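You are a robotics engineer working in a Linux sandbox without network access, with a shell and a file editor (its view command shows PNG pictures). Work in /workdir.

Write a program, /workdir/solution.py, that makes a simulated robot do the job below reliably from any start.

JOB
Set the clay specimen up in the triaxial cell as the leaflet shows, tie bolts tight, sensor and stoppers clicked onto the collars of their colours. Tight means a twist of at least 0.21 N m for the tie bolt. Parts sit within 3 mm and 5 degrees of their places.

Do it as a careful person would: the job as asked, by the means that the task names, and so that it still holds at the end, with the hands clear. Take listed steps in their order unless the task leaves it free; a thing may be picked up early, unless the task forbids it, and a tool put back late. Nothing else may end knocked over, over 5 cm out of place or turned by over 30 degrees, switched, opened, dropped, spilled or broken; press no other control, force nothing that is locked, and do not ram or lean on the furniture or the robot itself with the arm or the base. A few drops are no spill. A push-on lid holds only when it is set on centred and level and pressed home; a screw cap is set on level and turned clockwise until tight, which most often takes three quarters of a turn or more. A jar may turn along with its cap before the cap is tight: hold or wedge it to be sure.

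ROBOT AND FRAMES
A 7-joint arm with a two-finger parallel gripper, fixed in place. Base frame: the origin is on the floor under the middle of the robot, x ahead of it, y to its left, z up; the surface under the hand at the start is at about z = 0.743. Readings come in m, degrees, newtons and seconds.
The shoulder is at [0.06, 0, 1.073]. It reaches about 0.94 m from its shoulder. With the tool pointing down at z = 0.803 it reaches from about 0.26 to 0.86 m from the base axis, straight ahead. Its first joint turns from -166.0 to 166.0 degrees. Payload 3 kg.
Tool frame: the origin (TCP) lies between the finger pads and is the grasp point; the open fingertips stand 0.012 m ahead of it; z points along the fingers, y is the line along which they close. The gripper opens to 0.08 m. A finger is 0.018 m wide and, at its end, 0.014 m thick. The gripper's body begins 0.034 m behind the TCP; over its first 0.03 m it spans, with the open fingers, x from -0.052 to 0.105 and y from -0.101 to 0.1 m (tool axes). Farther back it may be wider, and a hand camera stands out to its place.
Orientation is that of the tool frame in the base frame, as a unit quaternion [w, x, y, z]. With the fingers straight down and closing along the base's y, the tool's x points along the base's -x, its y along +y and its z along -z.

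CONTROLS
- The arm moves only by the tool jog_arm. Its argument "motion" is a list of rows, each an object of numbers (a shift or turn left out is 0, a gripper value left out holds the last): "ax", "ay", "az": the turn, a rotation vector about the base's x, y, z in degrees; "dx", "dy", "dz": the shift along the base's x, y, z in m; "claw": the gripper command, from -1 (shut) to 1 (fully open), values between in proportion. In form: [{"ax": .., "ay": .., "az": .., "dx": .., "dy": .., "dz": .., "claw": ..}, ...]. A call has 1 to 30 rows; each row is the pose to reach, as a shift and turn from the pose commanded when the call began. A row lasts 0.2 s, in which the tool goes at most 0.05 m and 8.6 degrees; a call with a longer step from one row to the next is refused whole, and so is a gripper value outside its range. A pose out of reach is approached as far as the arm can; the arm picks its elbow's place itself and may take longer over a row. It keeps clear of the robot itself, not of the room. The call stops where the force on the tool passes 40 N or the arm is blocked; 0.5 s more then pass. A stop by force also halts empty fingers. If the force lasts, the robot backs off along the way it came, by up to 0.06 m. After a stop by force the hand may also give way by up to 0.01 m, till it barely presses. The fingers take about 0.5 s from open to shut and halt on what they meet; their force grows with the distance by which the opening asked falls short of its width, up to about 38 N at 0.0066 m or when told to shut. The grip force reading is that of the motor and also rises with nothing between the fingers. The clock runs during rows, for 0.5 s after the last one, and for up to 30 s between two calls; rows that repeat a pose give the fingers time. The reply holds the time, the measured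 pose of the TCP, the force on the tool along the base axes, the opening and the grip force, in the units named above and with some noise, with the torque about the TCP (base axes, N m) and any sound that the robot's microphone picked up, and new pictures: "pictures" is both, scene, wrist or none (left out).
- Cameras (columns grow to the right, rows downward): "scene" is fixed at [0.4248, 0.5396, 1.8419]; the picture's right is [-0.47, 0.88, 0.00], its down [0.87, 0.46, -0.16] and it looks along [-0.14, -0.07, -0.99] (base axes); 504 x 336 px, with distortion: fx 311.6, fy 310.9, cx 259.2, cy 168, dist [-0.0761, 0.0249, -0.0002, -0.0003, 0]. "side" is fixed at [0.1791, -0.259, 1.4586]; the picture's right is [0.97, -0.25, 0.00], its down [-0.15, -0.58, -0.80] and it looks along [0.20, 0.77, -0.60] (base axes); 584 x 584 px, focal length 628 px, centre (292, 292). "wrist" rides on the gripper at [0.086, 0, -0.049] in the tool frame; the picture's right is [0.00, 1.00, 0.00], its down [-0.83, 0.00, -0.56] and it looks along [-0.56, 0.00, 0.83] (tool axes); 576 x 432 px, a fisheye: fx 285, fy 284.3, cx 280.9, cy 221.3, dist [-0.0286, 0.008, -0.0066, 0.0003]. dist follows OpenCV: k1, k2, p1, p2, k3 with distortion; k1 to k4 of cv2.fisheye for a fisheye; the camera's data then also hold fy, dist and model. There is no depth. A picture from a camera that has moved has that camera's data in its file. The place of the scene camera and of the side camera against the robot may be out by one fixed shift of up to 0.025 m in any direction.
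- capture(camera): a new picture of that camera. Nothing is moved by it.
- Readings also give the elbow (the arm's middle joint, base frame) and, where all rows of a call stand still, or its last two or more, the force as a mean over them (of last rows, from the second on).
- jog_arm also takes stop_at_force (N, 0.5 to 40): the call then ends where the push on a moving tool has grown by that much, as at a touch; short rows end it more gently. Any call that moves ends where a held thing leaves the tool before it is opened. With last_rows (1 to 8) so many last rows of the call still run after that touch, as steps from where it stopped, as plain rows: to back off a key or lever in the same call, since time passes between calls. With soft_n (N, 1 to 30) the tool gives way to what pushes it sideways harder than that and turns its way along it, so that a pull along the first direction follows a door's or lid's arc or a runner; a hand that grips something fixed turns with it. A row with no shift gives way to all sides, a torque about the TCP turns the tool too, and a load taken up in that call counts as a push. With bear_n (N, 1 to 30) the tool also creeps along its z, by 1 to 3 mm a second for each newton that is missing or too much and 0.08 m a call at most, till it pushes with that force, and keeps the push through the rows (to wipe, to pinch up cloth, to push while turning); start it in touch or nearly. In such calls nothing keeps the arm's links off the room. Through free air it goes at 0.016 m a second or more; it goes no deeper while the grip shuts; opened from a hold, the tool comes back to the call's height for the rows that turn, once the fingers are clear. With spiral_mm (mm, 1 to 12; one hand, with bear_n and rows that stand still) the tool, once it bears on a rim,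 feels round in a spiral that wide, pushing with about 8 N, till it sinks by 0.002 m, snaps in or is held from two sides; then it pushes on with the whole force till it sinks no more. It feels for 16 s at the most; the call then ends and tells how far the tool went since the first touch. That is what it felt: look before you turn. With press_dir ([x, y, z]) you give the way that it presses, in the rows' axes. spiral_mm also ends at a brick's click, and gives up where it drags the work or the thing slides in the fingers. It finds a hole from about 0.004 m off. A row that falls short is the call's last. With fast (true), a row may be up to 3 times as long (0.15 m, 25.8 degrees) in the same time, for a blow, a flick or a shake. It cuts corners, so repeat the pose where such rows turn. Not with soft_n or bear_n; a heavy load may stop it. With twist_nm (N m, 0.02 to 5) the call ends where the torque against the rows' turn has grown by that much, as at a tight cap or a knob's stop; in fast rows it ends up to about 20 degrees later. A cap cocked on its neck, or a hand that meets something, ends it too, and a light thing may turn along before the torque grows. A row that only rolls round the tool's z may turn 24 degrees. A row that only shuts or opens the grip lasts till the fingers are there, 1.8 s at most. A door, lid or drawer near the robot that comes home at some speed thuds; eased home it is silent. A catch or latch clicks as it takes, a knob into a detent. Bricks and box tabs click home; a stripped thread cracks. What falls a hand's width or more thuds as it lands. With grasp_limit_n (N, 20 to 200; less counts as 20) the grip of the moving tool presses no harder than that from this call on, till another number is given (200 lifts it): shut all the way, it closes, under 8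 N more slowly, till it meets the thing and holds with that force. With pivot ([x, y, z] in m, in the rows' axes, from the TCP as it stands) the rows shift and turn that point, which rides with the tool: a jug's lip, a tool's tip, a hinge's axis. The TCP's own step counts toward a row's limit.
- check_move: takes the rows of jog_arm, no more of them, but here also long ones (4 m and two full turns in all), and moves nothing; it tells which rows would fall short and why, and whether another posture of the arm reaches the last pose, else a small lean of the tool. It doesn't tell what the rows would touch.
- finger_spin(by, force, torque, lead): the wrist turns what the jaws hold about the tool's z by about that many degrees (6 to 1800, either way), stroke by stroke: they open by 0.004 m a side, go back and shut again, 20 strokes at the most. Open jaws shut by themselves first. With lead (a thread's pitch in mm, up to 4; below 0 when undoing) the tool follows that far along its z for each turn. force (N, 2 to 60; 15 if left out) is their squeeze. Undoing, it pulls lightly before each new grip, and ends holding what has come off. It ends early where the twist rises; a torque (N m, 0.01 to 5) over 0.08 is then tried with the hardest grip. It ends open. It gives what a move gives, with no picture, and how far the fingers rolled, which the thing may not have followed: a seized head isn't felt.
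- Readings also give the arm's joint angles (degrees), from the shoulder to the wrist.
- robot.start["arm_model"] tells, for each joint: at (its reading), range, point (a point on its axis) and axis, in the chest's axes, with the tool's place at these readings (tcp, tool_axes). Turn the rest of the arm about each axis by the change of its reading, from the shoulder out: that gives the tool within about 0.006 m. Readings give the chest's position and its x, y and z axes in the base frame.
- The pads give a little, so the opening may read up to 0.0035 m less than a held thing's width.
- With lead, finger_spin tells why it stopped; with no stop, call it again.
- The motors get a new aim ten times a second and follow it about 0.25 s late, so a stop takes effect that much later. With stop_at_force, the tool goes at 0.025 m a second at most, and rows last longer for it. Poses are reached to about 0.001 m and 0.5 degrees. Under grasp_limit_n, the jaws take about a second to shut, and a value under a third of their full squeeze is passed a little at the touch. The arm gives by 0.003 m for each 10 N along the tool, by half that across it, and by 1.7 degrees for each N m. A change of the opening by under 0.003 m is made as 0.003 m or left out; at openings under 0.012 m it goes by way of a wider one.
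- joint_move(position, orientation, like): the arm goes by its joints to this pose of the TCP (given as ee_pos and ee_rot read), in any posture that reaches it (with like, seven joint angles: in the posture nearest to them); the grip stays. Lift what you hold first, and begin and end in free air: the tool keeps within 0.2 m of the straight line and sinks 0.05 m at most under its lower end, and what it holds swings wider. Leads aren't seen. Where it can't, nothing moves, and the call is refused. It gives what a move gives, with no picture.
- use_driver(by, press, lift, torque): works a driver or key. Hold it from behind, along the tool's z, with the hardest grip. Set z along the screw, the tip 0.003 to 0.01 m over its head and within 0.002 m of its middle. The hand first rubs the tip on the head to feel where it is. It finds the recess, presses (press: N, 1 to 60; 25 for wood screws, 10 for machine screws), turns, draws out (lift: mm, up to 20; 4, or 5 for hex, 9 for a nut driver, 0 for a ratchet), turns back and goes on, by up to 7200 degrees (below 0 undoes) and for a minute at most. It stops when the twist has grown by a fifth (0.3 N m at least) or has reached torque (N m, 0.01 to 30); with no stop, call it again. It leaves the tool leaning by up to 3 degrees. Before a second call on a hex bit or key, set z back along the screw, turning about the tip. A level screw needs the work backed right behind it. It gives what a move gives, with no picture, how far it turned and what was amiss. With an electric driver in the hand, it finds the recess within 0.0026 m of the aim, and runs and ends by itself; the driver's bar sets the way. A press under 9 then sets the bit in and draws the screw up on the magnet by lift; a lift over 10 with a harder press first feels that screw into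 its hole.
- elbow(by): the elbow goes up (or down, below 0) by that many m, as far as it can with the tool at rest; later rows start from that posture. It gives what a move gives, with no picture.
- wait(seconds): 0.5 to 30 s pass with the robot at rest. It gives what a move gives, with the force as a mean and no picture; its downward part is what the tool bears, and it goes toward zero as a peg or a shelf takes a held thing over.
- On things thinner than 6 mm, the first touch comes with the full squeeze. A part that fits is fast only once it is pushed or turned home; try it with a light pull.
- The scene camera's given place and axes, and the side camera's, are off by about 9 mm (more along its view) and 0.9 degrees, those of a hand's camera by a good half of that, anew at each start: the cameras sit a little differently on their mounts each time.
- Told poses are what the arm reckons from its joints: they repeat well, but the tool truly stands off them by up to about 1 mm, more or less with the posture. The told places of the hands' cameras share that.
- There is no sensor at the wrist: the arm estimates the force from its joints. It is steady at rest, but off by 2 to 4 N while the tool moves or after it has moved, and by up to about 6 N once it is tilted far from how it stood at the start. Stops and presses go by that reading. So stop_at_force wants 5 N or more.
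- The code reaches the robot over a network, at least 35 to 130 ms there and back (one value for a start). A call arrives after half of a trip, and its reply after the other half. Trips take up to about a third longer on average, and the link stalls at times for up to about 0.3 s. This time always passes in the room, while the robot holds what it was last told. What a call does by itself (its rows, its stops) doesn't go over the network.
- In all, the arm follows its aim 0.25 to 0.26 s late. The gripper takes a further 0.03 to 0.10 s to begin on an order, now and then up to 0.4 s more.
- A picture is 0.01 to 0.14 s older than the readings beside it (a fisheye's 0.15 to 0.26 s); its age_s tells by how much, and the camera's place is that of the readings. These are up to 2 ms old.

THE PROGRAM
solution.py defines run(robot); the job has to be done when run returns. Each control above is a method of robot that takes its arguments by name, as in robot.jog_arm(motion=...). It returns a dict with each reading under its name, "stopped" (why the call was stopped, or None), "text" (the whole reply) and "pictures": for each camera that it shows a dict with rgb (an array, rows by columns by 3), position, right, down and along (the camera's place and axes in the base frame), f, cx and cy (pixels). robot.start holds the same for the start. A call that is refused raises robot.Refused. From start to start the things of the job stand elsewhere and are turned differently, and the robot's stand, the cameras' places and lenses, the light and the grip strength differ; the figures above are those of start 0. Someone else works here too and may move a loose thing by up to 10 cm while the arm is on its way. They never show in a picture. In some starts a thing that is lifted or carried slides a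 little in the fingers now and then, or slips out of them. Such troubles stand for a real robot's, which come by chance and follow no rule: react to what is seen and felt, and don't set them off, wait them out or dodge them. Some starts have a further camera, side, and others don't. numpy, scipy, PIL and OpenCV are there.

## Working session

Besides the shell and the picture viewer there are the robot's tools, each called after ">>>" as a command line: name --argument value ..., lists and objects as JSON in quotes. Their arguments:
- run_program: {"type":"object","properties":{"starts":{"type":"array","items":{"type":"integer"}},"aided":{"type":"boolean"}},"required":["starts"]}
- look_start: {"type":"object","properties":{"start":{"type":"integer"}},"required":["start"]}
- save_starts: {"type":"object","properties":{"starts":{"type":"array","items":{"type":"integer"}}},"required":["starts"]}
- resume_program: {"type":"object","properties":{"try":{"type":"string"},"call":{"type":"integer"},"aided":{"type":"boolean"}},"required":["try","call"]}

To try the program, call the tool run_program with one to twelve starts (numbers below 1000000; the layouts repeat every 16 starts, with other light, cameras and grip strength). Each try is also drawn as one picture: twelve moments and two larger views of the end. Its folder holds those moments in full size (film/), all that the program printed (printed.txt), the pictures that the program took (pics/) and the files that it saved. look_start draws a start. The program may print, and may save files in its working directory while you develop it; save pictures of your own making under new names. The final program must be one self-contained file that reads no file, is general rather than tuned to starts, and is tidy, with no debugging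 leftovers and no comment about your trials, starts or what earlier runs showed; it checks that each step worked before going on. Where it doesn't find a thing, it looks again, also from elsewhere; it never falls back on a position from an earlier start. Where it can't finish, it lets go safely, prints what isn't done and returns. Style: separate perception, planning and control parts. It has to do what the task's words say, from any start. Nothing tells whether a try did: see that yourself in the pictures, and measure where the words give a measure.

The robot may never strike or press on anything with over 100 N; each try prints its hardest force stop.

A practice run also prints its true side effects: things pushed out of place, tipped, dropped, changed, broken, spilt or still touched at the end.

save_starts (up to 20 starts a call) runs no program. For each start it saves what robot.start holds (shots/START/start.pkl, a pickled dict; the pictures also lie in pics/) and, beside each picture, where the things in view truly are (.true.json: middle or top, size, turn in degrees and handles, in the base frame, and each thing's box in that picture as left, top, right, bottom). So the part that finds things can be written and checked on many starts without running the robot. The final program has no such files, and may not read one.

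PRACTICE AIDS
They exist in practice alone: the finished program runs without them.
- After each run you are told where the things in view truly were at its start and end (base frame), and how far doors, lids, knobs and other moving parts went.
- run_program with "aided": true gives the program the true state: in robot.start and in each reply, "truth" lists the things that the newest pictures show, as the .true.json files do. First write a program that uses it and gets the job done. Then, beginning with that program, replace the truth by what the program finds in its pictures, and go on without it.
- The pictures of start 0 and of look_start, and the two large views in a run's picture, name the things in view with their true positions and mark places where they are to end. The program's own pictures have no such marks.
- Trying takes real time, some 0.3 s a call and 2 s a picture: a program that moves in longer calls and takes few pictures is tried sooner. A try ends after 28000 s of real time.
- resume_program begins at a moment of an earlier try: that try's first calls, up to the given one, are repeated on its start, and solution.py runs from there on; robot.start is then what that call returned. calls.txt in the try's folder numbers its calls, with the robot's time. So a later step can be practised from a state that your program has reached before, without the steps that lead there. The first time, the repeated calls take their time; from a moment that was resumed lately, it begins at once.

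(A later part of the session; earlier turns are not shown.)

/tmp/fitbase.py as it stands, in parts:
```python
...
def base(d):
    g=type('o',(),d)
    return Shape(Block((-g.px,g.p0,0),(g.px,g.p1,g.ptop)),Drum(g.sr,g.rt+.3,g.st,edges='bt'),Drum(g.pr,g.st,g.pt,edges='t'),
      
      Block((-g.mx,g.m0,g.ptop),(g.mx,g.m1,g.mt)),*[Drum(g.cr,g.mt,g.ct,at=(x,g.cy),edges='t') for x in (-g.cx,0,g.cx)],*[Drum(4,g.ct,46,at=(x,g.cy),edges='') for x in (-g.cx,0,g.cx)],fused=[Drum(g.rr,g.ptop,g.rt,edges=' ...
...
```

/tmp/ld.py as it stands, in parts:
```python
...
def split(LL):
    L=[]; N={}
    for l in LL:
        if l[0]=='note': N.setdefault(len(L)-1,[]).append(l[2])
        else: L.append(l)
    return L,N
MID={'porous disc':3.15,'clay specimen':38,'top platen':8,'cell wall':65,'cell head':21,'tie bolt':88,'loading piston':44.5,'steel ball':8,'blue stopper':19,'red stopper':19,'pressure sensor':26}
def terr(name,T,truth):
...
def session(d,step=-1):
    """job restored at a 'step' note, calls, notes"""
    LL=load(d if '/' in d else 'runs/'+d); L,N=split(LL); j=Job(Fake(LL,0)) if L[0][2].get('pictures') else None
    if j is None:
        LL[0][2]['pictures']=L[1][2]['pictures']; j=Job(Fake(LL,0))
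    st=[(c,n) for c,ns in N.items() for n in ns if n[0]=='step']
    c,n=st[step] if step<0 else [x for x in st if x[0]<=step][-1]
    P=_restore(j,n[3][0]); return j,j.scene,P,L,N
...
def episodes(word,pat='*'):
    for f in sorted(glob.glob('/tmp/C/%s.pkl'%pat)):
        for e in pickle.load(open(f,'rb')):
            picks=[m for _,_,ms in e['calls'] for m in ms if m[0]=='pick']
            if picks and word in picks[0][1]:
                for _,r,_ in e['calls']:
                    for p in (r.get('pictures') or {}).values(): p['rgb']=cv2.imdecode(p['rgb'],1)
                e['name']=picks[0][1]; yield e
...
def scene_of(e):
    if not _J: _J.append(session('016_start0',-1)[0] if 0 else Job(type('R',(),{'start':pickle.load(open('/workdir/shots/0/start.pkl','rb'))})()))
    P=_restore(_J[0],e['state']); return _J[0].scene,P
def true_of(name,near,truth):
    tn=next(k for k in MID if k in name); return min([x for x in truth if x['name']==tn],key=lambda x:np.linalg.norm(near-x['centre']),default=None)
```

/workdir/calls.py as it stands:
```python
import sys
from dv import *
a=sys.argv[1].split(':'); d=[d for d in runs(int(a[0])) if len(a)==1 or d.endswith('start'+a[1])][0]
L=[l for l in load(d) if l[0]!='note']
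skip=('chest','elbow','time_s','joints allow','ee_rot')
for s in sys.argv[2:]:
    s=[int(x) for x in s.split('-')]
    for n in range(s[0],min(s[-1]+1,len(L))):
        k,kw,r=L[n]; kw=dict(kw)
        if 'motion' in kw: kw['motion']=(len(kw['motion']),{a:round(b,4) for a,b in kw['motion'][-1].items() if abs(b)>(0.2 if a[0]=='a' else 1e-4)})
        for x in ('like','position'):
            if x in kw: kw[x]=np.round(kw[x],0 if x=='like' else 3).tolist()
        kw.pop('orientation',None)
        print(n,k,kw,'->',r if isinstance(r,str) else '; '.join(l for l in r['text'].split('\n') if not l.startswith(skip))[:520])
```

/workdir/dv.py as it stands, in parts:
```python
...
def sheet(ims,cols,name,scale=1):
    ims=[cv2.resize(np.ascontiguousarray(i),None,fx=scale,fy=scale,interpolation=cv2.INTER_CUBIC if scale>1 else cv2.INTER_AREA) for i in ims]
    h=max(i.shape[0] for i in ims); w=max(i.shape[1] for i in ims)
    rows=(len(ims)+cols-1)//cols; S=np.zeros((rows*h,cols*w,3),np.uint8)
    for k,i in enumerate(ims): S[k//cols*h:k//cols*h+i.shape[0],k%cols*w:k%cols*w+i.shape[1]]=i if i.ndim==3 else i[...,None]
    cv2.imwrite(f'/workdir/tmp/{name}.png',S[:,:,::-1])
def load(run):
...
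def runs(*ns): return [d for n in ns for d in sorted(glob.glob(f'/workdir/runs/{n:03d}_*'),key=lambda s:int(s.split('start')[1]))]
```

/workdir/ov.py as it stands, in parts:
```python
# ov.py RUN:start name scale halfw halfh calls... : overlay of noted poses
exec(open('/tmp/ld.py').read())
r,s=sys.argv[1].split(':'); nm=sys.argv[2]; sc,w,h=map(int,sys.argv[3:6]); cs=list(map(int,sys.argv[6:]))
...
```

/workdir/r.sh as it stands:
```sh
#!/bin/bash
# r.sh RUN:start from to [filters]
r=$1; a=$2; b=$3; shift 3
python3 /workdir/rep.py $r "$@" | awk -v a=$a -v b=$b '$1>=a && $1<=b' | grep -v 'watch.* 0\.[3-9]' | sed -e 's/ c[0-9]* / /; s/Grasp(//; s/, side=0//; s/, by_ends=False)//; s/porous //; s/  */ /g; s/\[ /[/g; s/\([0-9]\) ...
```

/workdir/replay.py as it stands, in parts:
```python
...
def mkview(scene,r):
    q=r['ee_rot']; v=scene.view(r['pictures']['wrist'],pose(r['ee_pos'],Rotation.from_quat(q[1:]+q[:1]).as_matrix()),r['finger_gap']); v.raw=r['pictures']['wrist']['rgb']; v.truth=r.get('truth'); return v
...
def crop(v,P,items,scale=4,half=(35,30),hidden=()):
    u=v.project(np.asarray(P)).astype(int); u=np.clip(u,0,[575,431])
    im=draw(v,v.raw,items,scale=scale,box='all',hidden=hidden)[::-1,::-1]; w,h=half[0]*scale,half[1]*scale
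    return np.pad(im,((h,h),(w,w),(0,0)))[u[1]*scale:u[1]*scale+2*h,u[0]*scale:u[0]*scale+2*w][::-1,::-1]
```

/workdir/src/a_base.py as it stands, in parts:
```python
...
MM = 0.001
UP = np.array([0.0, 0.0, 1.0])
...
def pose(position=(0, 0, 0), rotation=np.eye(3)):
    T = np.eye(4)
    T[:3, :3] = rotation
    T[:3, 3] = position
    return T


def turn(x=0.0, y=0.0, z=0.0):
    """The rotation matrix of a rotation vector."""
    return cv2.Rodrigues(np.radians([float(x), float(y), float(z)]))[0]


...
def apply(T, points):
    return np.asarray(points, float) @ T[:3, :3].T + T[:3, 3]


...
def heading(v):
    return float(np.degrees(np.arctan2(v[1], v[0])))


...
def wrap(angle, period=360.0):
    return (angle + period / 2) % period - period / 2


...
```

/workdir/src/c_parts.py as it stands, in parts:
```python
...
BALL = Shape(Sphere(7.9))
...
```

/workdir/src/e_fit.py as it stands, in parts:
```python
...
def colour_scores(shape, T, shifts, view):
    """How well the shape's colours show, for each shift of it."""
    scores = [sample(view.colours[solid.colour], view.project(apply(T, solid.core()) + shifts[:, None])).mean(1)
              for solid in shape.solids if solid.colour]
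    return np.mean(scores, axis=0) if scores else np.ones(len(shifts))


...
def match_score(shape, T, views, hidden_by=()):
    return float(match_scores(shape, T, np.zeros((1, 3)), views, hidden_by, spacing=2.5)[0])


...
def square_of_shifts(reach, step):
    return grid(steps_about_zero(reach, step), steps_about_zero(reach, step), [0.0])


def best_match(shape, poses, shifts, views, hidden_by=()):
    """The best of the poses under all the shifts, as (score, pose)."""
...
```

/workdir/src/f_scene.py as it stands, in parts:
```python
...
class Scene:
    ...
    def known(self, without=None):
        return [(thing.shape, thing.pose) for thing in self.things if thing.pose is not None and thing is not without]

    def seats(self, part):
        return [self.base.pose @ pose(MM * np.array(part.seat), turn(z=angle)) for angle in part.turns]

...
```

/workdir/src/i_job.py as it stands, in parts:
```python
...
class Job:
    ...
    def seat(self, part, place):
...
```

View /workdir/tmp/a.png

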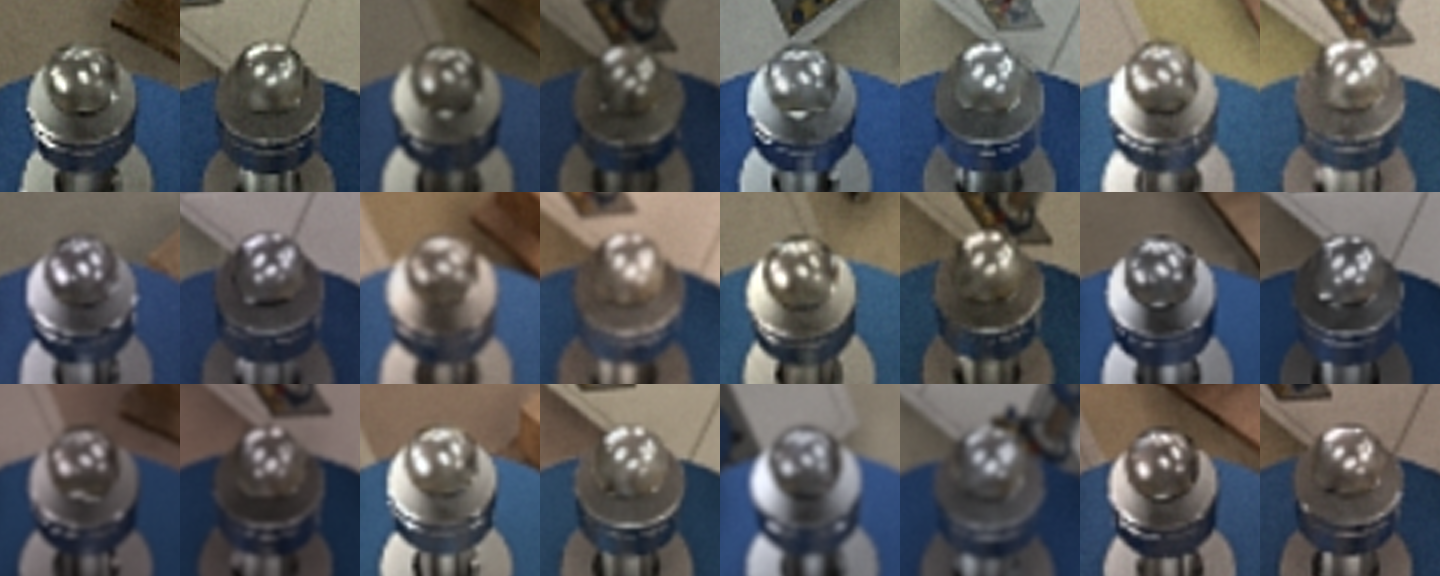

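```bash
cd /workdir && cat > /tmp/t8.py <<'EOF'
exec(open('/tmp/ld.py').read())
ims=[]
for word in ('ball','piston'):
  for e in episodes(word,'02[12]*'):
    S,P=scene_of(e); ball=P['steel ball']; seat=S.seats(ball)[0]; pis=P['loading piston']; pis.pose=S.seats(pis)[0]
    vs=[(c,r,ms) for c,r,ms in e['calls'] if r.get('pictures')]
    k=[i for i,(c,r,ms) in enumerate(vs) if any(m[0]=='seat' for m in ms)]
    if not k: continue
    views=[mkview(S,r) for c,r,ms in vs[k[0]-1:k[0]+1]]; o=S.known(ball)
    s,T=best_match(BALL,[seat],square_of_shifts(1.5*MM,.5*MM),views,o)
    x=true_of('steel ball',seat[:3,3],views[-1].truth)
    print(word,e['d'][2:].replace('_start',':'),'%.2f'%match_score(BALL,T,views,o),[round(float(colour_scores(BALL,T,np.zeros((1,3)),v)[0]),2) for v in views],x and round(np.linalg.norm(x['centre']-apply(seat,[0,0,.008]))/MM),end=' | ')
    if word=='piston': ims+=[crop(v,apply(seat,[0,0,.004]),[],scale=3,half=(30,32)) for v in views]
  print()
sheet(ims,8,'a')
EOF
python3 /tmp/t8.py
```

```text
ball 1:0 0.40 [0.45, 0.85] 2 | ball 1:5 0.44 [0.69, 0.8] 2 | ball 1:7 0.46 [0.52, 0.65] 1 | ball 1:9 0.49 [0.48, 0.82] 1 | ball 2:10 0.38 [0.71, 0.86] 2 | ball 2:11 0.32 [0.55, 0.83] 1 | ball 2:11 0.45 [0.59, 0.79] 1 | ball 2:11 0.43 [0.45, 0.53] 1 | ball 2:11 0.56 [0.67, 0.77] 1 | ball 2:11 0.49 [0.52, 0.65] 1 | ball 2:11 0.53 [0.6, 0.82] 1 | ball 2:11 0.38 [0.5, 0.77] 2 | ball 2:11 0.43 [0.55, 0.78] None | ball 2:11 0.44 [0.65, 0.68] None | ball 2:11 0.50 [0.54, 0.81] 1 | ball 2:11 0.56 [0.49, 0.8] None | ball 2:12 0.36 [0.53, 0.77] 2 | ball 2:13 0.36 [0.61, 0.87] 1 | ball 2:13 0.52 [0.79, 0.83] 1 | ball 2:14 0.53 [0.54, 0.73] 1 | ball 2:15 0.44 [0.5, 0.82] 1 | ball 2:6 0.45 [0.52, 0.77] 2 | ball 2:8 0.50 [0.64, 0.81] 1 | 
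piston 1:0 0.12 [0.02, 0.04] 431 | piston 1:5 0.13 [0.02, 0.06] 424 | piston 1:7 0.10 [0.11, 0.11] 427 | piston 1:9 0.12 [0.06, 0.0] 418 | piston 2:10 0.14 [0.0, 0.02] 376 | piston 2:11 0.43 [0.33, 0.66] 408 | piston 2:12 0.13 [0.21, 0.0] 452 | piston 2:13 0.35 [0.3, 0.55] 412 | piston 2:14 0.18 [0.0, 0.28] 431 | piston 2:15 0.16 [0.0, 0.2] 389 | piston 2:6 0.13 [0.09, 0.06] 437 | piston 2:8 0.15 [0.1, 0.08] 426 | 
```

View /workdir/tmp/a.png

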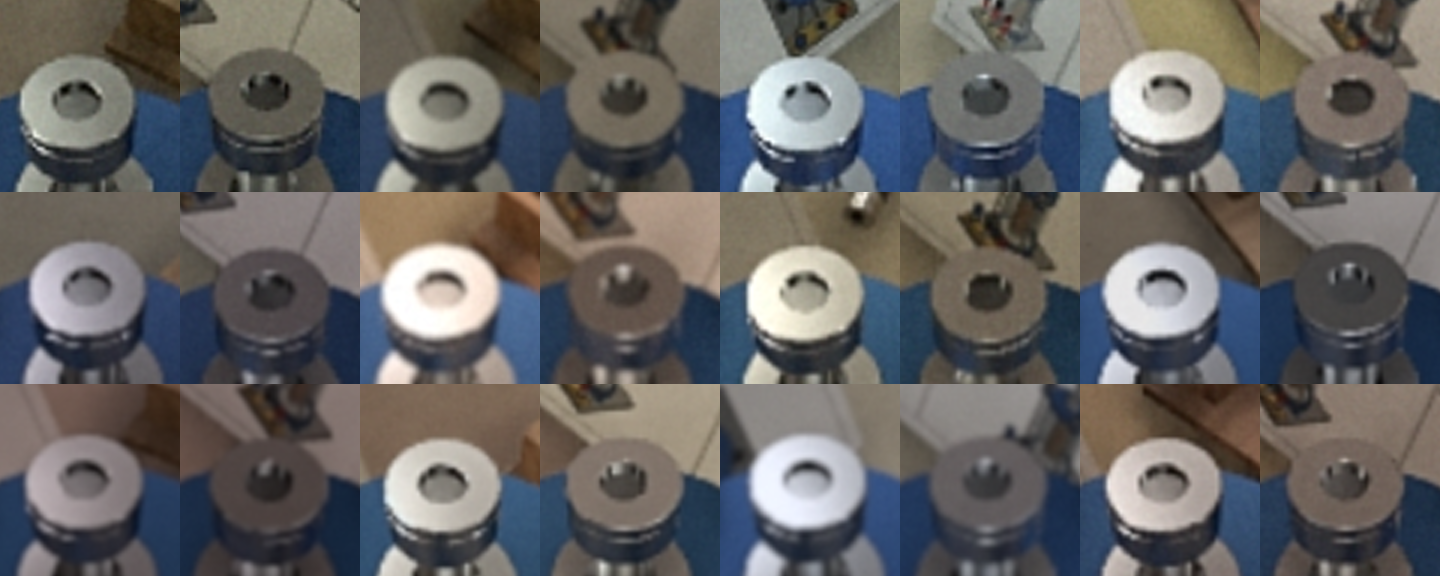

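```bash
cd /workdir && sed -i 's/^    print(word,e.*$/    D=Shape(Drum(4.8,0,1.6,edges="t")); print("%.2f\/%.2f"%(s,best_match(D,[seat],square_of_shifts(1.5*MM,.5*MM),views)[0]),end=" ")/; s/^sheet.*//' /tmp/t8.py && python3 /tmp/t8.py; cat trk.py | head -20
```

```text
0.41/0.29 0.43/0.29 0.45/0.16 0.49/0.34 0.38/0.24 0.32/0.19 0.45/0.25 0.43/0.13 0.55/0.01 0.51/0.08 0.53/0.08 0.37/0.10 0.43/0.15 0.43/0.27 0.49/0.09 0.55/0.12 0.38/0.18 0.38/0.21 0.53/0.17 0.54/0.23 0.43/0.20 0.46/0.18 0.51/0.25 
0.12/0.75 0.13/0.79 0.11/0.71 0.12/0.79 0.14/0.75 0.43/0.61 0.13/0.78 0.36/0.48 0.18/0.72 0.16/0.73 0.13/0.67 0.15/0.68 
# trk.py RUN:start name : truth track
import sys
from dv import *
a=sys.argv[1].split(':'); d=[d for d in runs(int(a[0])) if d.endswith('start'+a[1])][0]
last={}; n=-1
with open(d+'/log.pkl','rb') as f:
  while True:
    try: k,kw,r=pickle.load(f)
    except EOFError: break
    if k=='note':
        if r[0]=='setback': print(n,'setback',r[3][0])
        continue
    n+=1
    if not isinstance(r,dict): continue
    if r.get('heard'): print(n,'t%.0f'%r['time_s'],k,'heard',r['heard'],r['ee_pos'],r['stopped'])
    for nm in sys.argv[2:]:
        cur=[(x['centre'],x['yaw'],x['tilt']) for x in (r.get('truth') or []) if nm in x['name']] if r.get('pictures') else []
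        for c in cur:
            if not any(np.linalg.norm(np.subtract(c[0],o[0]))<0.002 for o in last.get(nm,[])): print(n,'t%.0f'%r['time_s'],nm,*c,'tool',r['ee_pos'],r['finger_gap'])
        if cur: last[nm]=(last.get(nm,[])+cur)[-(1 if len(cur)==1 and 'bolt' not in nm and 'disc' not in nm else 12):]
```

```bash
cd /workdir && cat > /tmp/t9.py <<'EOF'
exec(open('/tmp/ld.py').read())
j,S,P,L,N=session(sys.argv[1],-1)
o=S.base.pose[:3,3]; last={}; step=''
for c,l in enumerate(L):
    for n in N.get(c-1,[]):
        if n[0]=='step': step=n[1]
    r=l[2]
    if not isinstance(r,dict) or not r.get('truth'): continue
    ch=[]
    for x in r['truth']:
        p=(np.array(x['centre'])-o)/MM
        if np.hypot(*p[:2])<20 and x['name'] in sys.argv[2]:
            k=x['name']+str(int(p[2]>100) if 'disc' in x['name'] else '')
            if k not in last or np.abs(last[k]-np.r_[p,x['tilt']]).max()>1.1:
                last[k]=np.r_[p,x['tilt']]; ch.append('%s %s t%d'%(k.split()[1],p.round().astype(int),x['tilt']))
    if ch: print(c,step[4:],l[0][:5],r['ft_force'],'; '.join(ch))
EOF
python3 /tmp/t9.py 022_start13 'porous disc,clay specimen,top platen,loading piston,cell wall' | sed 's/  */ /g'
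```

```text
104 the lower porous disc in joint [0.4, -0.7, -1.0] disc0 [ 0 0 79] t0
106 the lower porous disc in jog_a [0.3, -0.7, 0.5] disc0 [ 0 0 61] t0
108 the lower porous disc in jog_a [0.3, -0.6, -0.9] disc0 [ 1 0 56] t0
111 the lower porous disc in jog_a [-0.7, -0.6, 2.6] disc0 [ 1 0 48] t0
133 the clay specimen in joint [-0.6, -0.6, -1.8] specimen [ 1 0 120] t0
135 the clay specimen in jog_a [0.7, 0.0, -2.5] specimen [ 0 -1 103] t0
137 the clay specimen in jog_a [-0.2, -0.8, -2.6] specimen [ 0 -1 97] t0
140 the clay specimen in jog_a [-1.0, -1.8, 2.1] specimen [ 1 0 89] t0
162 the upper porous disc in joint [-0.8, -0.4, -1.0] disc1 [ 0 -1 161] t0
164 the upper porous disc in jog_a [-0.5, -0.7, -0.7] disc1 [ -1 0 144] t0
166 the upper porous disc in jog_a [0.0, 0.1, -0.6] disc1 [ 0 0 138] t1
169 the upper porous disc in jog_a [0.2, 0.0, 0.3] disc1 [ 0 -1 130] t0
192 the top platen in joint [-1.2, -0.3, -1.6] platen [ 0 -1 172] t0
194 the top platen in jog_a [-0.4, -0.1, -1.1] platen [ 0 0 155] t0
196 the top platen in jog_a [-0.9, -0.8, -1.5] platen [ 0 0 149] t1
199 the top platen in jog_a [-1.7, 0.0, 2.7] platen [ 1 -1 141] t0
220 the cell wall in joint [-0.3, -0.5, -2.0] wall [ 0 -1 303] t1
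221 the cell wall in joint [-1.4, 0.3, -4.4] wall [ 0 -1 227] t1
223 the cell wall in jog_a [-0.3, 0.2, -4.7] wall [ 1 -1 230] t0
225 the cell wall in jog_a [-0.6, -0.8, -3.0] wall [ 0 0 225] t0
228 the cell wall in jog_a [-0.9, -0.4, -1.7] wall [ 0 -1 110] t0
229 the cell wall in jog_a [-0.5, -1.4, -0.8] wall [ 0 -1 96] t0
330 the tie bolt 1 in jog_a [-1.0, 2.9, 0.6] specimen [ 4 -4 89] t0; disc1 [ 2 -5 130] t0; platen [ 2 -4 141] t0
372 the tie bolt 2 in jog_a [-4.0, -1.3, 1.6] disc0 [ 3 0 48] t0; wall [ 1 1 95] t0
557 the loading piston in joint [-1.9, 0.5, -1.0] piston [ 0 0 270] t0
559 the loading piston in jog_a [-0.5, -1.5, 0.3] piston [ 0 1 253] t0
561 the loading piston in jog_a [0.3, -0.7, -1.3] piston [ 0 1 247] t0
564 the loading piston in jog_a [0.1, -0.5, 0.6] piston [ 1 0 238] t0
565 the loading piston in jog_a [-0.8, -0.7, 14.8] piston [ 1 0 200] t2
566 the loading piston in jog_a [-1.9, -2.0, 16.8] piston [ 0 0 193] t2
```

```bash
cd /workdir && cat > /tmp/t6.py <<'EOF'
exec(open('/tmp/ld.py').read())
pat,lo,hi=sys.argv[1],int(sys.argv[2]),int(sys.argv[3])
for e in episodes('bolt',pat):
    S,P=scene_of(e); part=P[e['name']]; seat=S.seats(part)[0]
    for c,r,ms in e['calls']:
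        if lo<=c<=hi:
            q=r['ee_rot']; Rt=Rotation.from_quat(q[1:]+q[:1]).as_matrix(); H=turn(z=-heading(np.cross(Rt[:,1],UP)))
            x=r.get('truth') and true_of(part.name,apply(seat,[0,0,.15]),r['truth']); b=[t for t in r.get('truth') or [] if t['name'] in('cell base','clay specimen','cell head')]
            print(c,(H@(np.array(r['ee_pos'])-apply(seat,[0,0,.1745]))/MM).round(1),(H@r['ft_force']).round(),x and ((H@(np.array(x['centre'])-apply(seat,[0,0,.088]))/MM).round(),x['tilt']),[(t['name'][5],((np.array(t['centre'])-S.base.pose[:3,3])[:2]/MM).round(),int(t['yaw'])) for t in b],'STOP'*bool(r['stopped']),r.get('heard') or '',*[m[0] for m in ms if m[0] in('down','seat')])
EOF
python3 /tmp/t6.py 022_start13 283 330 | sed 's/array//g; s/[(),]//g; s/\.\([] ]\)/\1/g; s/  */ /g; s/\[ /[/g'
```

```text
283 [-160.9 -207.9 31.5] [-2 0 -2] [-161 -206 31] 1 ['s' [1 1] 13 'h' [-5 8] 33] 
284 [-160.8 -208.2 51.3] [-1 1 -2] [-162 -206 51] 1 ['s' [1 1] 13 'h' [-5 8] 33] 
285 [-160.9 -208.7 158.4] [-0 1 -1] [-162 -206 158] 1 ['s' [1 1] 13 'h' [-5 8] 33] 
286 [-0.3 -0.6 172.9] [0 -1 -1] [0 0 173] 1 ['s' [1 1] 13 'h' [-5 8] 33 'b' [-21 -1] -86] 
287 [-0.4 -0.7 173.3] [0 -0 -1] [0 0 173] 1 ['s' [1 1] 13 'h' [-5 8] 33 'b' [-21 -1] -86] 
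288 [0.1 -0.3 156.9] [1 -1 -0] [0 0 157] 0 ['s' [1 1] 13 'h' [-5 8] 33 'b' [-21 -1] -86] 
289 [0 -0.2 156.8] [1 -1 -0] [0 0 157] 1 ['s' [1 1] 13 'h' [-5 8] 33 'b' [-21 -1] -86] 
290 [-0.2 0.2 150.7] [1 0 -1] [-0 -1 151] 0 ['s' [1 1] 13 'h' [-5 8] 33 'b' [-21 -1] -86] 
291 [-0.1 0.4 150.4] [1 -0 -2] [0 0 150] 0 ['s' [1 1] 13 'h' [-5 8] 33 'b' [-21 -1] -86] 
292 [-0.1 0.4 150.4] [1 0 -1] [0 0 150] 0 ['s' [1 1] 13 'h' [-5 8] 33 'b' [-21 -1] -86] 
293 [-0.3 0.2 130.4] [-0 1 -0] [-0 -1 130] 0 ['s' [1 1] 13 'h' [-5 8] 33 'b' [-21 -1] -86] down
294 [-0.3 -2.2 130.6] [-0 1 -2] [0 0 130] 2 ['s' [1 1] 13 'h' [-5 8] 32 'b' [-21 -1] -86] 
295 [0.2 -1.2 14 ] [1 -0 0] [1 2 14] 2 ['s' [1 1] 13 'h' [-5 8] 33 'b' [-21 -1] -86] 
296 [0.1 -0.8 10.6] [1 -0 0] [1 2 10] 2 ['s' [1 1] 13 'h' [-5 8] 33 'b' [-21 -1] -86] 
297 [0.2 0 0.8] [2 3 1] [-0 -1 0] 0 ['s' [1 1] 14 'h' [-5 9] 33 'b' [-21 -1] -86] STOP down
298 [-0 -1.3 5.6] [1 1 -0] [-2 -1 5] 0 ['s' [1 1] 14 'h' [-5 9] 33 'b' [-21 -1] -86] 
299 [0.4 0.3 5.5] [1 1 -0] [-0 -3 5] 2 ['s' [1 1] 14 'h' [-5 9] 34 'b' [-21 -1] -86] 
300 [-0.6 0.3 4.9] [2 2 0] [-0 -3 4] 2 ['s' [1 1] 14 'h' [-5 9] 34 'b' [-21 -1] -86] STOP down
301 [-0.2 0.8 136.8] [1 0 -2] [-1 -2 136] 2 ['s' [1 1] 14 'h' [-6 10] 35 'b' [-21 -1] -86] 
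302 [-1.3 0.3 136 ] [2 1 -2] [-1 -2 135] 1 ['s' [1 1] 14 'h' [-6 10] 35 'b' [-21 -1] -86] 
303 [-2.1 0 20.6] [0 -1 -1] [-3 -3 20] 2 ['s' [1 1] 14 'h' [-5 10] 35 'b' [-21 -1] -86] 
304 [-1.8 -0.4 12.1] [-0 -1 0] [-2 -3 11] 2 ['s' [1 1] 14 'h' [-5 10] 35 'b' [-21 -1] -86] 
305 [-2.6 0.2 4.9] [0 0 1] [-2 -2 4] 2 ['s' [1 1] 14 'h' [-4 10] 34 'b' [-21 -1] -86] STOP down
306 [-2.6 0.4 136.9] [0 0 -2] [-3 -1 136] 1 ['s' [1 1] 14 'h' [-5 10] 35 'b' [-21 -1] -86] 
307 [1.9 0.5 136.5] [1 2 -1] [0 -2 136] 2 ['s' [1 1] 14 'h' [-5 10] 35 'b' [-21 -1] -86] 
308 [1.4 0.8 19.9] [0 1 -2] [-1 -2 19] 2 ['s' [1 1] 14 'h' [-5 10] 34 'b' [-21 -1] -86] 
309 [1.6 0.5 12.2] [1 -0 0] [-1 -2 12] 2 ['s' [1 1] 14 'h' [-5 9] 34 'b' [-21 -1] -86] 
310 [1.4 0.4 4.8] [1 0 -1] [-2 -1 4] 2 ['s' [1 1] 14 'h' [-5 9] 34 'b' [-21 -1] -86] STOP down
311 [1.5 0.7 137.3] [-0 -0 -3] [-0 -1 136] 1 ['s' [1 1] 14 'h' [-5 10] 34 'b' [-21 -1] -86] 
312 [-3.9 0.9 136.7] [2 0 -1] [-4 -1 136] 1 ['s' [1 1] 14 'h' [-5 10] 34 'b' [-21 -1] -86] 
313 [-3.6 -0 19.8] [1 0 0] [-1 -2 19] 2 ['s' [1 1] 14 'h' [-5 10] 34 'b' [-21 -1] -86] 
314 [-3.5 -0.1 11.9] [1 1 -1] [-1 -2 11] 2 ['s' [1 1] 14 'h' [-4 10] 34 'b' [-21 -1] -86] 
315 [-3.3 -0.1 4.7] [0 -0 1] [-1 -2 4] 2 ['s' [1 1] 14 'h' [-4 10] 34 'b' [-21 -1] -86] STOP down
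316 [-3.9 -0.5 136.9] [0 -0 -2] [-3 -2 136] 1 ['s' [1 1] 14 'h' [-5 10] 35 'b' [-21 -1] -86] 
317 [3.4 0.5 136.8] [-0 -1 -2] [1 -1 136] 2 ['s' [1 1] 14 'h' [-5 10] 35 'b' [-21 -1] -86] 
318 [3.3 0.1 19.3] [-1 -1 -1] [-2 -2 19] 3 ['s' [1 1] 14 'h' [-5 10] 34 'b' [-21 -1] -86] 
319 [2.8 -0.1 11.5] [0 0 -0] [-2 -2 11] 3 ['s' [1 1] 14 'h' [-5 10] 34 'b' [-21 -1] -86] 
320 [3.3 0.6 4.7] [0 1 1] [-2 -1 4] 3 ['s' [1 1] 14 'h' [-6 9] 33 'b' [-21 -1] -86] STOP down
321 [3.3 0.6 136.6] [0 -1 -2] [1 -1 136] 2 ['s' [1 1] 14 'h' [-6 10] 34 'b' [-21 -1] -86] 
322 [-0.4 -1 136.1] [2 -1 -1] [-1 -2 135] 1 ['s' [1 1] 14 'h' [-6 10] 34 'b' [-21 -1] -86] 
323 [-1.1 -1.1 19.6] [1 -1 0] [-1 -2 19] 1 ['s' [1 1] 14 'h' [-6 10] 35 'b' [-21 -1] -86] 
324 [-1.2 -1.3 11.7] [1 -0 -1] [-1 -2 11] 1 ['s' [1 1] 14 'h' [-6 10] 35 'b' [-21 -1] -86] 
325 [-1.2 -1.2 4.7] [1 -0 -0] [-3 -3 4] 1 ['s' [1 1] 14 'h' [-5 10] 35 'b' [-21 -1] -86] STOP down
326 [-0.3 -0.8 137.1] [0 0 -3] [-1 -2 136] 1 ['s' [1 1] 14 'h' [-5 10] 35 'b' [-21 -1] -86] 
327 [-0 1.2 136.2] [1 -0 -2] [-1 -0 136] 1 ['s' [1 1] 14 'h' [-5 10] 35 'b' [-21 -1] -86] 
328 [0.7 2 20.4] [0 0 0] [-1 1 20] 1 ['s' [1 1] 14 'h' [-5 9] 33 'b' [-21 -1] -86] 
329 [0.8 1.9 12.7] [1 -0 -0] [0 0 12] 1 ['s' [1 1] 14 'h' [-5 9] 33 'b' [-21 -1] -86] 
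330 [0.4 0.4 2.1] [-1 -3 1] [-1 -2 2] 1 ['s' [4 -3] 11 'h' [-5 7] 35 'b' [-21 -1] -86] STOP down
```

```bash
cd /workdir && cat > jolt.py <<'EOF'
# changes of the stack after the wall is on, and final offsets from the true axis (by the bolts)
exec(open('/tmp/ld.py').read())
for a in sys.argv[1].split(','):
 for d in runs(int(a)):
  last={}; n=-1; step=''; on=False; out=[]; cur={}; bolts=None
  with open(d+'/log.pkl','rb') as f:
    while True:
      try: k,kw,r=pickle.load(f)
      except EOFError: break
      if k=='note':
        if r[0]=='step':
            step=r[1]; on|='wall' in step
            if r[3][0]['things']['cell base'][0]: o=np.array(r[3][0]['things']['cell base'][0])[:3,3]
        continue
      n+=1
      if not on or not isinstance(r,dict) or not r.get('truth'): continue
      ch=[]
      b=[x['centre'] for x in r['truth'] if x['name']=='tie bolt' and x['centre'][2]-o[2]<.109 and np.linalg.norm(x['centre'][:2]-o[:2])<.07]
      if len(b)==3: bolts=np.mean(b,0)[:2]/MM
      for x in r['truth']:
        p=np.array(x['centre'])/MM
        if np.hypot(*(p-o/MM)[:2])<30 and x['name'] in 'porous disc,clay specimen,top platen,cell base':
            k=x['name'].split()[1][0]+(str(int(p[2]-o[2]/MM>100)) if 'disc' in x['name'] else ''); cur[k]=p[:2]
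            if k in last and np.abs(last[k]-p).max()>1.1: ch.append('%s%s'%(k,(p-last[k]).round().astype(int)[:2])); last[k]=p
            last.setdefault(k,p)
      if ch: out.append('%d %s: %s'%(n,step[:22],' '.join(ch)))
  print(d.split('/')[-1],bolts is not None and {k:round(float(np.linalg.norm(v-bolts)),1) for k,v in cur.items() if k!='b'},' | '.join(out))
EOF
python3 jolt.py 20,21,22 | sed "s/'//g; s/  */ /g"; for s in 6 8 10 11 12 13 14 15; do ./r.sh 22:$s 0 9999 down | grep bolt | awk '{printf "%s ", $9}' ; echo; done
```

```text
020_start1 {d0: 0.7, s: 1.1, d1: 1.1, p: 2.1} 415 tighten tie bolt 3 to : s[ 0 -2] d1[-1 -2] p[ 0 -2]
020_start2 False 
020_start6 False 333 set the cell wall in: d0[11 -2] s[ 7 -3] d1[-2 2] p[6 1]
020_start9 False 
021_start0 {d0: 1.5, s: 1.5, d1: 1.4, p: 1.7} 
021_start2 False 
021_start3 False 
021_start4 False 
021_start5 {d0: 0.9, s: 0.7, d1: 0.7, p: 1.5} 449 tighten tie bolt 2 to : d0[-2 0]
021_start6 False 
021_start7 {d0: 1.2, s: 0.3, d1: 0.7, p: 1.1} 
021_start9 {d0: 1.7, s: 2.4, d1: 1.7, p: 0.3} 
022_start6 {d0: 1.0, s: 2.0, d1: 2.0, p: 2.0} 
022_start8 {d0: 0.3, s: 0.3, d1: 1.2, p: 1.1} 
022_start10 {d0: 0.7, s: 0.7, d1: 0.7, p: 0.7} 
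022_start11 {d0: 1.2, s: 0.3, d1: 0.3, p: 0.7} 378 set the tie bolt 3 in: s[ 0 -2] | 455 tighten tie bolt 1 to : p[-1 -2]
022_start12 {d0: 0.7, s: 0.7, d1: 1.7, p: 1.7} 
022_start13 {d0: 1.8, s: 5.2, d1: 6.3, p: 5.0} 330 set the tie bolt 1 in: s[ 3 -4] d1[ 1 -4] p[ 1 -3] | 372 set the tie bolt 2 in: d0[2 0]
022_start14 {d0: 0.7, s: 0.7, d1: 0.7, p: 0.7} 
022_start15 {d0: 1.8, s: 0.7, d1: 0.7, p: 0.9} 
-0.6] 8.6] -0.4] -1.1] 9 -1.2] -0.6] 8.2] -0.5] 
-1.1] 9.1] 0.6] -1.1] 8.9] -0.2] -1 8.7] -0.2] 
-0.8] 4.6] 34.7] 34.6] 34.7] 34.5] 34.6] 34.6] 34.5] 34.6] 34.5] 34.7] 34.4] 34.4] 34.4] 34.4] 34.3] 34.5] 34.5] 34.3] 34.9] 34.8] 34.6] 34.4] 34.5] -0.5] -0.4] 8.1] -1 -0.4] 9.1] 3.8] 3.6] -0.5] -0.8] 8.3] -0.3] 
-1 8.7] 3.7] -0.3] -0.8] 8.4] 0.2] -0.4] 10.9] 4.1] -0.3] 
-0.7] 8.8] -0.1] -0.6] 8.7] -0.4] -1.2] 8.7] -0.1] 
-1 5.4] 8.1] 8.1] 8 7.9] 7.9] 7.9] 5.3] 1.8] -0.1] 0.7] 0.3] -1.1] 8.9] -0.4] -0.9] 8.3] -0.1] 
-1.8] 9.5] -0.1] -0.5] 9.3] -0.2] -0.9] 8.4] -0.1] 
-1.9] 8.5] 0.2] -0.6] 9.1] -0.3] -1.8] 8.7] -0.2] 
```

```bash
cd /workdir && cat > /tmp/t10.py <<'EOF'
exec(open('/tmp/ld.py').read())
R=collections.defaultdict(list)
for a in sys.argv[1].split(','):
 for d in runs(int(a)):
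  cur={}; snaps=[]; ph=None
  with open(d+'/log.pkl','rb') as f:
    while True:
      try: k,kw,r=pickle.load(f)
      except EOFError: break
      if k=='note':
        if r[0]=='step':
            p=next((w for w in ('wall','head','0.25','0.38','bolt','piston','ball','blue') if w in r[1]),ph)
            if p!=ph and p not in [s[0] for s in snaps]: snaps.append((p,dict(cur))); ph=p
        continue
      if not isinstance(r,dict) or not r.get('truth'): continue
      for x in r['truth']:
        if x['name'] in 'clay specimen,top platen,cell base': cur[x['name']]=np.r_[np.array(x['centre'][:2])/MM,x['yaw']]
  snaps.append(('end',cur))
  for (p,a),(_,b) in zip(snaps,snaps[1:]):
    if len(a)==3: R[p].append('%.0f%.0f/%.0f'%tuple(np.linalg.norm((b[k]-a[k])[:2]) for k in ('clay specimen','top platen','cell base'))+('y%d'%(b['cell base']-a['cell base'])[2] if (b['cell base']-a['cell base'])[2] else ''))
for k,v in R.items(): print(k,*v)
EOF
python3 /tmp/t10.py 20,21,22; ./r.sh 22:11 380 470 gauge spin step | head -40; python3 calls.py 22:8 400-420 | grep finger_spin | cut -c1-600
```

```text
wall 00/0 00/0 86/0 00/0 00/0 00/0 00/0 00/0 00/0 00/0 00/0 00/0 00/0 00/0 00/0 00/0 00/0 00/0 00/0 00/0
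head 00/0 00/0 00/0 00/0 00/0 00/0 00/0 00/0 00/0 00/0 00/0 00/0 00/0 00/0 00/0 00/0 00/0 00/0 00/0
bolt 00/0 00/0 00/0y-1 00/0 00/0 10/0 10/0 00/1 00/0 11/1 00/0 00/1y-1 00/0y-1 01/0 21/1 00/0 43/1 00/0 00/0
0.25 11/0 00/0 00/1 00/0 00/0 11/1 00/0 01/0 00/1 10/1 00/0 00/1y-1 11/0 00/0 10/0
0.38 11/0y-1 00/0 11/1 00/0 11/1y-1 01/1 00/0 01/1y-1 10/0 11/0 00/1 00/0 00/0
piston 00/0 00/0 01/0 00/0 00/0 00/0 00/0 00/0 00/0 00/0 00/0 00/0 00/0
ball 00/0 00/0 00/0 00/0 00/0 00/0 00/0 00/0 10/0 00/0 00/0 00/0 00/0
blue 00/0 00/1 00/0 00/0 00/0 00/0 01/0 00/0 00/0 00/0 00/0
385 t761 step tighten tie bolt 1 to 0.25 N m 
388 t766 gauge tie bolt 1 err [0.3 1.1 -0.6] tilt 0.0/0 0.673 moved [-0 0 0.3] 0.0
391 t831 spin tie bolt 1 False 0.25
392 t832 gauge tie bolt 1 err [0.4 1.1 1.1] tilt 0.0/0 0.767 moved [0.1 0 -2 ] 0.0
395 t893 spin tie bolt 1 False 0.25
396 t894 gauge tie bolt 1 err [0.4 1.1 1.1] tilt 0.0/0 0.766 moved [0.1 0 -4.9] 0.0
398 STOP finger_spin the twist at the wrist rose to the torque asked for
399 t943 spin tie bolt 1 True 0.25
400 t944 gauge tie bolt 1 err [0.4 1.1 0.8] tilt 0.0/0 0.645 moved [0.1 0 -7.2] 0.0
400 t944 step tighten tie bolt 2 to 0.25 N m 
404 t949 gauge tie bolt 2 err [0.9 0.9 -0.4] tilt 0.0/0 0.753 moved [0 0 -0.5] 0.0
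407 t1016 spin tie bolt 2 False 0.25
408 t1017 gauge tie bolt 2 err [1 1.8 1.3] tilt 0.0/0 0.753 moved [0.1 -0 -1.8] 0.0
410 STOP finger_spin the twist at the wrist rose to the torque asked for
411 t1062 spin tie bolt 2 True 0.25
412 t1063 gauge tie bolt 2 err [0.9 1.7 0 ] tilt 0.0/0 0.73 moved [-0.1 -0.1 -4 ] 0.0
414 STOP finger_spin the twist at the wrist rose to the torque asked for
415 t1089 spin tie bolt 2 True 0.25
416 t1090 gauge tie bolt 2 err [0.8 1.8 0.3] tilt 0.0/0 0.782 moved [-0.1 -0 -4.7] 0.0
418 STOP finger_spin the twist at the wrist rose to the torque asked for
419 t1105 spin tie bolt 2 True 0.25
420 t1106 gauge tie bolt 2 err [0.9 1.9 0.2] tilt 0.0/0 0.756 moved [-0 0 -4.8] 0.0
422 STOP finger_spin the twist at the wrist rose to the torque asked for
423 t1121 spin tie bolt 2 True 0.25
424 t1122 gauge tie bolt 2 err [1 1.8 -0.1] tilt 0.0/0 0.701 moved [0.1 -0 -5.2] 0.0
424 t1122 step check the cell 
424 t1122 step tighten tie bolt 2 to 0.25 N m 
427 t1127 gauge tie bolt 2 err [0.8 1.8 -0.6] tilt 0.0/0 0.786 moved [-0.1 -0 -5.6] 0.0
429 STOP finger_spin the twist at the wrist rose to the torque asked for
430 t1147 spin tie bolt 2 True 0.25
431 t1148 gauge tie bolt 2 err [0.8 1.8 0.4] tilt 0.0/0 0.69 moved [-0.1 -0 -4.6] 0.0
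433 STOP finger_spin the twist at the wrist rose to the torque asked for
434 t1203 spin tie bolt 2 True 0.25
435 t1203 gauge tie bolt 2 err [0.8 1.9 0.3] tilt 0.0/0 0.694 moved [-0.1 0.1 -6.7] 0.0
435 t1203 step tighten tie bolt 3 to 0.25 N m 
438 t1208 gauge tie bolt 3 err [0.1 1.4 0.4] tilt 0.0/0 0.695 moved [0.2 -0.1 0.3] 0.0
441 t1274 spin tie bolt 3 False 0.25
442 t1275 gauge tie bolt 3 err [-0 1.5 0.4] tilt 0.0/0 0.568 moved [0 0 -2.6] 0.0
445 t1339 spin tie bolt 3 False 0.25
446 t1340 gauge tie bolt 3 err [0 1.4 0.4] tilt 0.0/0 0.569 moved [0.1 0 -5.6] 0.0
401 finger_spin {'by': 1800, 'force': 20, 'torque': 0.25, 'lead': 1.25} -> ee_pos: [0.3825, 0.5237, 0.9317]; ft_force: [0.1, 0.2, -0.5]; mean force: [0.21, -0.07, -0.47]; wrist_torque: [0.01, 0.16, 0.08]; finger_gap: 0.0429; gripper_force: 0.1; joint angles: [27.3, 24.4, 33.1, 111.7, -16.8, 48.6, -53.0]; fingers rolled: 75.0; strokes: 2; stopped: the twist at the wrist rose to the torque asked for
409 finger_spin {'by': 1800, 'force': 20, 'torque': 0.38, 'lead': 1.25} -> ee_pos: [0.4203, 0.624, 0.9306]; ft_force: [-0.6, -0.4, -0.2]; mean force: [-0.44, -0.59, -0.17]; wrist_torque: [-0.02, 0.06, -0.13]; finger_gap: 0.0422; gripper_force: 0.1; joint angles: [63.9, 38.9, -5.1, 82.5, 4.1, 58.8, 31.5]; fingers rolled: 31.0; strokes: 2; stopped: the twist at the wrist rose to the torque asked for
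417 finger_spin {'by': 1800, 'force': 20, 'torque': 0.38, 'lead': 1.25} -> ee_pos: [0.314, 0.607, 0.93]; ft_force: [-0.7, 0.2, -0.2]; mean force: [-0.73, 0.27, -0.12]; wrist_torque: [-0.01, 0.08, 0.0]; finger_gap: 0.0426; gripper_force: 0.1; joint angles: [51.3, 28.7, 17.9, 101.5, -10.6, 51.1, -13.1]; fingers rolled: 64.0; strokes: 3; stopped: the twist at the wrist rose to the torque asked for
```

```bash
cd /workdir && cat > spins.py <<'EOF'
exec(open('/tmp/ld.py').read())
for a in sys.argv[1].split(','):
 for d in runs(int(a)):
  out=[]; sp=None; tr=None
  with open(d+'/log.pkl','rb') as f:
    while True:
      try: k,kw,r=pickle.load(f)
      except EOFError: break
      if k=='note':
        if r[0]=='step' and 'tighten' in r[1]: out.append('|')
        if r[0]=='gauge' and sp:
            T,seat=r[2],r[3][1]; x=tr and true_of('tie bolt',apply(T,[0,0,.088]),tr)
            if sp['stopped']: out.append('%d:%.1f'%(sp['fingers rolled'],(seat-T)[2,3]/MM)+('(%d)'%x['yaw'] if x else ''))
            sp=None
        continue
      if isinstance(r,dict):
        tr=r.get('truth')
        if k=='finger_spin': sp=r
  if out: print(d.split('/')[-1].replace('_start',':'),*out)
EOF
python3 spins.py 21,22; python3 calls.py 22:11 406-433 | grep finger_spin | sed 's/.*ee_pos/ee/; s/joint angles/q/; s/ft_force[^;]*;//; s/finger_gap.*q:/q/' | cut -c1-220;  python3 /tmp/t6.py 022_start11 300 385 | sed 's/array//g; s/[(),]//g; s/\.\([] ]\)/\1/g; s/  */ /g; s/\[ /[/g' | grep 'down\|seat'
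```

```text
021:0 | 286:7.9(-163) | 224:6.7(62) | 260:7.1(77) | 202:8.0(-155) | 308:7.6(63) | 221:7.0(73)
021:4 | | | | | | | |
021:5 | 378:7.6(109) | 195:6.9(162) | 255:7.4(102) | 210:7.3(110) | 225:7.6(109) | 434:6.9(86)
021:7 | 87:6.9(-129) | 217:7.2(67) | 275:7.4(74) | 367:7.0(-133) | 513:7.9(53) | 111:8.1(66)
021:9 | 293:7.7(-25) | 213:7.4(76) | 274:7.7(82) | 164:7.5(-18) | 97:7.4(78) | 250:8.4(69)
022:6 | 146:7.3(86) | 969:7.6(-77) | 21:7.3(51) | 308:7.7(88) | 64:7.1(-114) | 421:7.9(15)
022:8 | 142:6.7(-136) | 42:6.9(80) | 75:7.0(111) | 31:7.2(-139) | 64:6.9(57) | 22:6.9(104)
022:10 | 312:6.8(-22) | 202:6.5(-72) | 135:6.6(114) | 264:7.5(-20) | 85:7.1(-117) | 245:7.7(61)
022:11 | 437:7.2(-7) | 347:4.0(-70) 38:4.7(-115) 17:4.8(-137) 17:5.2(-163) | 69:4.6(152) 409:6.7(60) | 87:6.9(-176) | 804:6.0(-5) | 221:6.5(-30) | 225:6.7(86)
022:12 | 371:7.5(134) | 310:4.3(-17) 134:4.3(-151) 52:4.6(146) 426:6.6(63) | 980:6.3(-58) | 493:7.1(135) | 349:6.6(0) | 725:7.4(-148)
022:13 | 364:7.3(-10) | 164:6.4(140) | 184:6.6(76) | 181:6.9(-9) | 228:6.7(88) | 160:7.2(30)
022:14 | 364:6.8(163) | 167:6.7(-35) | 235:7.1(-172) | 114:7.0(163) | 319:7.0(-63) | 195:7.0(167)
022:15 | 146:7.0(47) | 18:6.1(60) | 149:6.7(142) | 522:6.7(47) | 483:6.1(22) | 196:6.5(124) 474:6.5(111)
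ee: [0.3983, 0.5449, 0.9272];  mean force: [2.14, 0.54, 1.2]; wrist_torque: [-0.16, 0.43, -0.05]; q [80.5, 27.5, -24.8, 105.4, 15.6, 50.2, 118.5]; fingers rolled: 1030.0; strokes: 7
ee: [0.3982, 0.545, 0.9272];  mean force: [3.55, -0.61, 0.73]; wrist_torque: [0.09, 0.59, -0.05]; q [67.1, 25.5, -9.7, 105.8, 5.3, 49.0, 93.7]; fingers rolled: 347.0; strokes: 4; stopped: the twist at the wrist rose to t
ee: [0.3978, 0.5463, 0.9257];  mean force: [1.06, -2.38, 1.65]; wrist_torque: [0.25, 0.4, 0.09]; q [44.6, 26.4, 14.9, 105.3, -8.4, 49.6, -33.9]; fingers rolled: 38.0; strokes: 2; stopped: the twist at the wrist rose to t
ee: [0.3983, 0.5462, 0.9258];  mean force: [1.11, 0.31, 2.2]; wrist_torque: [0.06, 0.43, 0.04]; q [47.4, 26.0, 11.8, 105.4, -6.6, 49.3, -13.0]; fingers rolled: 17.0; strokes: 2; stopped: the twist at the wrist rose to th
ee: [0.3986, 0.5459, 0.9259];  mean force: [3.17, 0.91, 2.29]; wrist_torque: [-0.04, 0.62, -0.18]; q [50.7, 25.8, 8.1, 105.4, -4.4, 49.2, 11.3]; fingers rolled: 17.0; strokes: 2; stopped: the twist at the wrist rose to t
ee: [0.398, 0.5461, 0.9244];  mean force: [1.6, -1.19, 1.87]; wrist_torque: [0.25, 0.27, -0.07]; q [54.6, 25.6, 4.0, 105.6, -2.2, 48.8, -34.4]; fingers rolled: 69.0; strokes: 2; stopped: the twist at the wrist rose to th
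ee: [0.3982, 0.5452, 0.9242];  mean force: [1.47, 0.26, 2.14]; wrist_torque: [0.2, 0.3, -0.01]; q [53.9, 25.6, 4.8, 105.7, -3.2, 48.8, 18.6]; fingers rolled: 409.0; strokes: 6; stopped: the twist at the wrist rose to the
302 [-12.2 6.1 98.3] [1 -3 0] [-1 -0 1] 0 ['s' [-0 -2] 59 'h' [-8 5] 60 'b' [-18 -12] -59] seat
328 [-1 -0.8 131.1] [-2 0 0] [0 1 131] 1 ['s' [-0 -2] 59 'h' [-8 4] 61 'b' [-18 -12] -59] down
332 [-1 -2.5 4.3] [-2 2 1] [-0 4 5] 4 ['s' [-0 -2] 59 'h' [-8 3] 60 'b' [-18 -12] -59] STOP down
335 [-0.7 0.4 0.6] [-2 -1 3] [0 2 -0] 0 ['s' [-0 -1] 58 'h' [-9 4] 61 'b' [-19 -12] -60] STOP down
342 [-12.5 6.3 98.5] [2 -2 0] [-2 0 -0] 0 ['s' [-0 -1] 58 'h' [-9 4] 61 'b' [-19 -12] -60] seat
367 [-1.3 -0.5 131.1] [1 -1 -1] [-1 -1 130] 0 ['s' [1 -1] 58 'h' [-8 4] 61 'b' [-18 -12] -60] down
370 [-0.3 -2.7 6.3] [0 -3 0] [-2 1 5] 2 ['s' [1 -1] 58 'h' [-8 4] 60 'b' [-18 -12] -60] STOP down
373 [-0.8 -0.1 6.5] [0 -2 2] [-3 -2 5] 2 ['s' [1 -1] 58 'h' [-8 4] 60 'b' [-18 -12] -60] STOP down
378 [-3 -2 2.1] [4 -3 -2] [-3 -2 -0] 0 ['s' [1 -3] 58 'h' [-8 2] 60 'b' [-18 -13] -60] STOP down
385 [-12.3 5.8 98.7] [-0 -2 2] [-3 -1 -0] 0 ['s' [1 -3] 58 'h' [-8 2] 60 'b' [-18 -13] -60] seat
```

```bash
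cd /workdir && cat > turns.py <<'EOF'
# bolt turn (mod 360) since engagement, after each torque stop and at the end
exec(open('/tmp/ld.py').read())
for a in sys.argv[1].split(','):
 for d in runs(int(a)):
  sp=None; tr=None; B={}; pos={}; y0={}; end={}
  with open(d+'/log.pkl','rb') as f:
    while True:
      try: k,kw,r=pickle.load(f)
      except EOFError: break
      if k=='note':
        if r[0] in('seat','gauge') and 'bolt' in r[1] and tr:
            p=apply(r[2],[0,0,.088]); x=true_of('tie bolt',p,tr)
            if x and np.linalg.norm(p-x['centre'])<.02:
                if r[0]=='seat': y0[r[1]]=x['yaw']; pos[r[1]]=p; B[r[1]]=[]
                elif sp and sp['stopped']: B[r[1]].append('%d'%wrap(y0[r[1]]-x['yaw']))
            sp=None
        continue
      if isinstance(r,dict):
        tr=r.get('truth')
        if k=='finger_spin': sp=r
        for n,p in pos.items():
            x=tr and true_of('tie bolt',p,tr)
            if x and np.linalg.norm(p-x['centre'])<.02: end[n]=wrap(y0[n]-x['yaw'])
  if any(B.values()): print(d.split('/')[-1].replace('_start',':'),' | '.join(' '.join(v)+' end %d'%end[n] for n,v in B.items()))
EOF
python3 turns.py 20,21,22
```

```text
020:1 129 129 end 129 | -113 -43 end -43 | -39 15 end 15
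021:0 78 70 end 70 | 6 5 end 5 | 10 14 end 14
021:5 103 102 end 102 | -73 -20 end -20 | 1 17 end 17
021:7 33 37 end 37 | 8 22 end 22 | 14 22 end 22
021:9 70 63 end 63 | -2 -4 end -4 | 10 23 end 23
022:6 118 116 end 117 | -92 -55 end -55 | -23 13 end 13
022:8 64 67 end 66 | -14 9 end 8 | -27 -20 end -22
022:10 109 107 end 107 | -67 -22 end -24 | -70 -17 end -17
022:11 175 173 end 173 | -44 1 23 49 94 -174 -84 end -86 | -111 -13 end -15
022:12 165 164 end 164 | -71 63 126 -151 -88 end -88 | -169 -79 end -79
022:13 139 138 end 138 | -114 -62 end -63 | -42 4 end 4
022:14 120 120 end 119 | -71 -43 end -43 | -14 7 end 7
022:15 105 105 end 104 | -27 11 end 11 | -59 -41 -28 end -28
```

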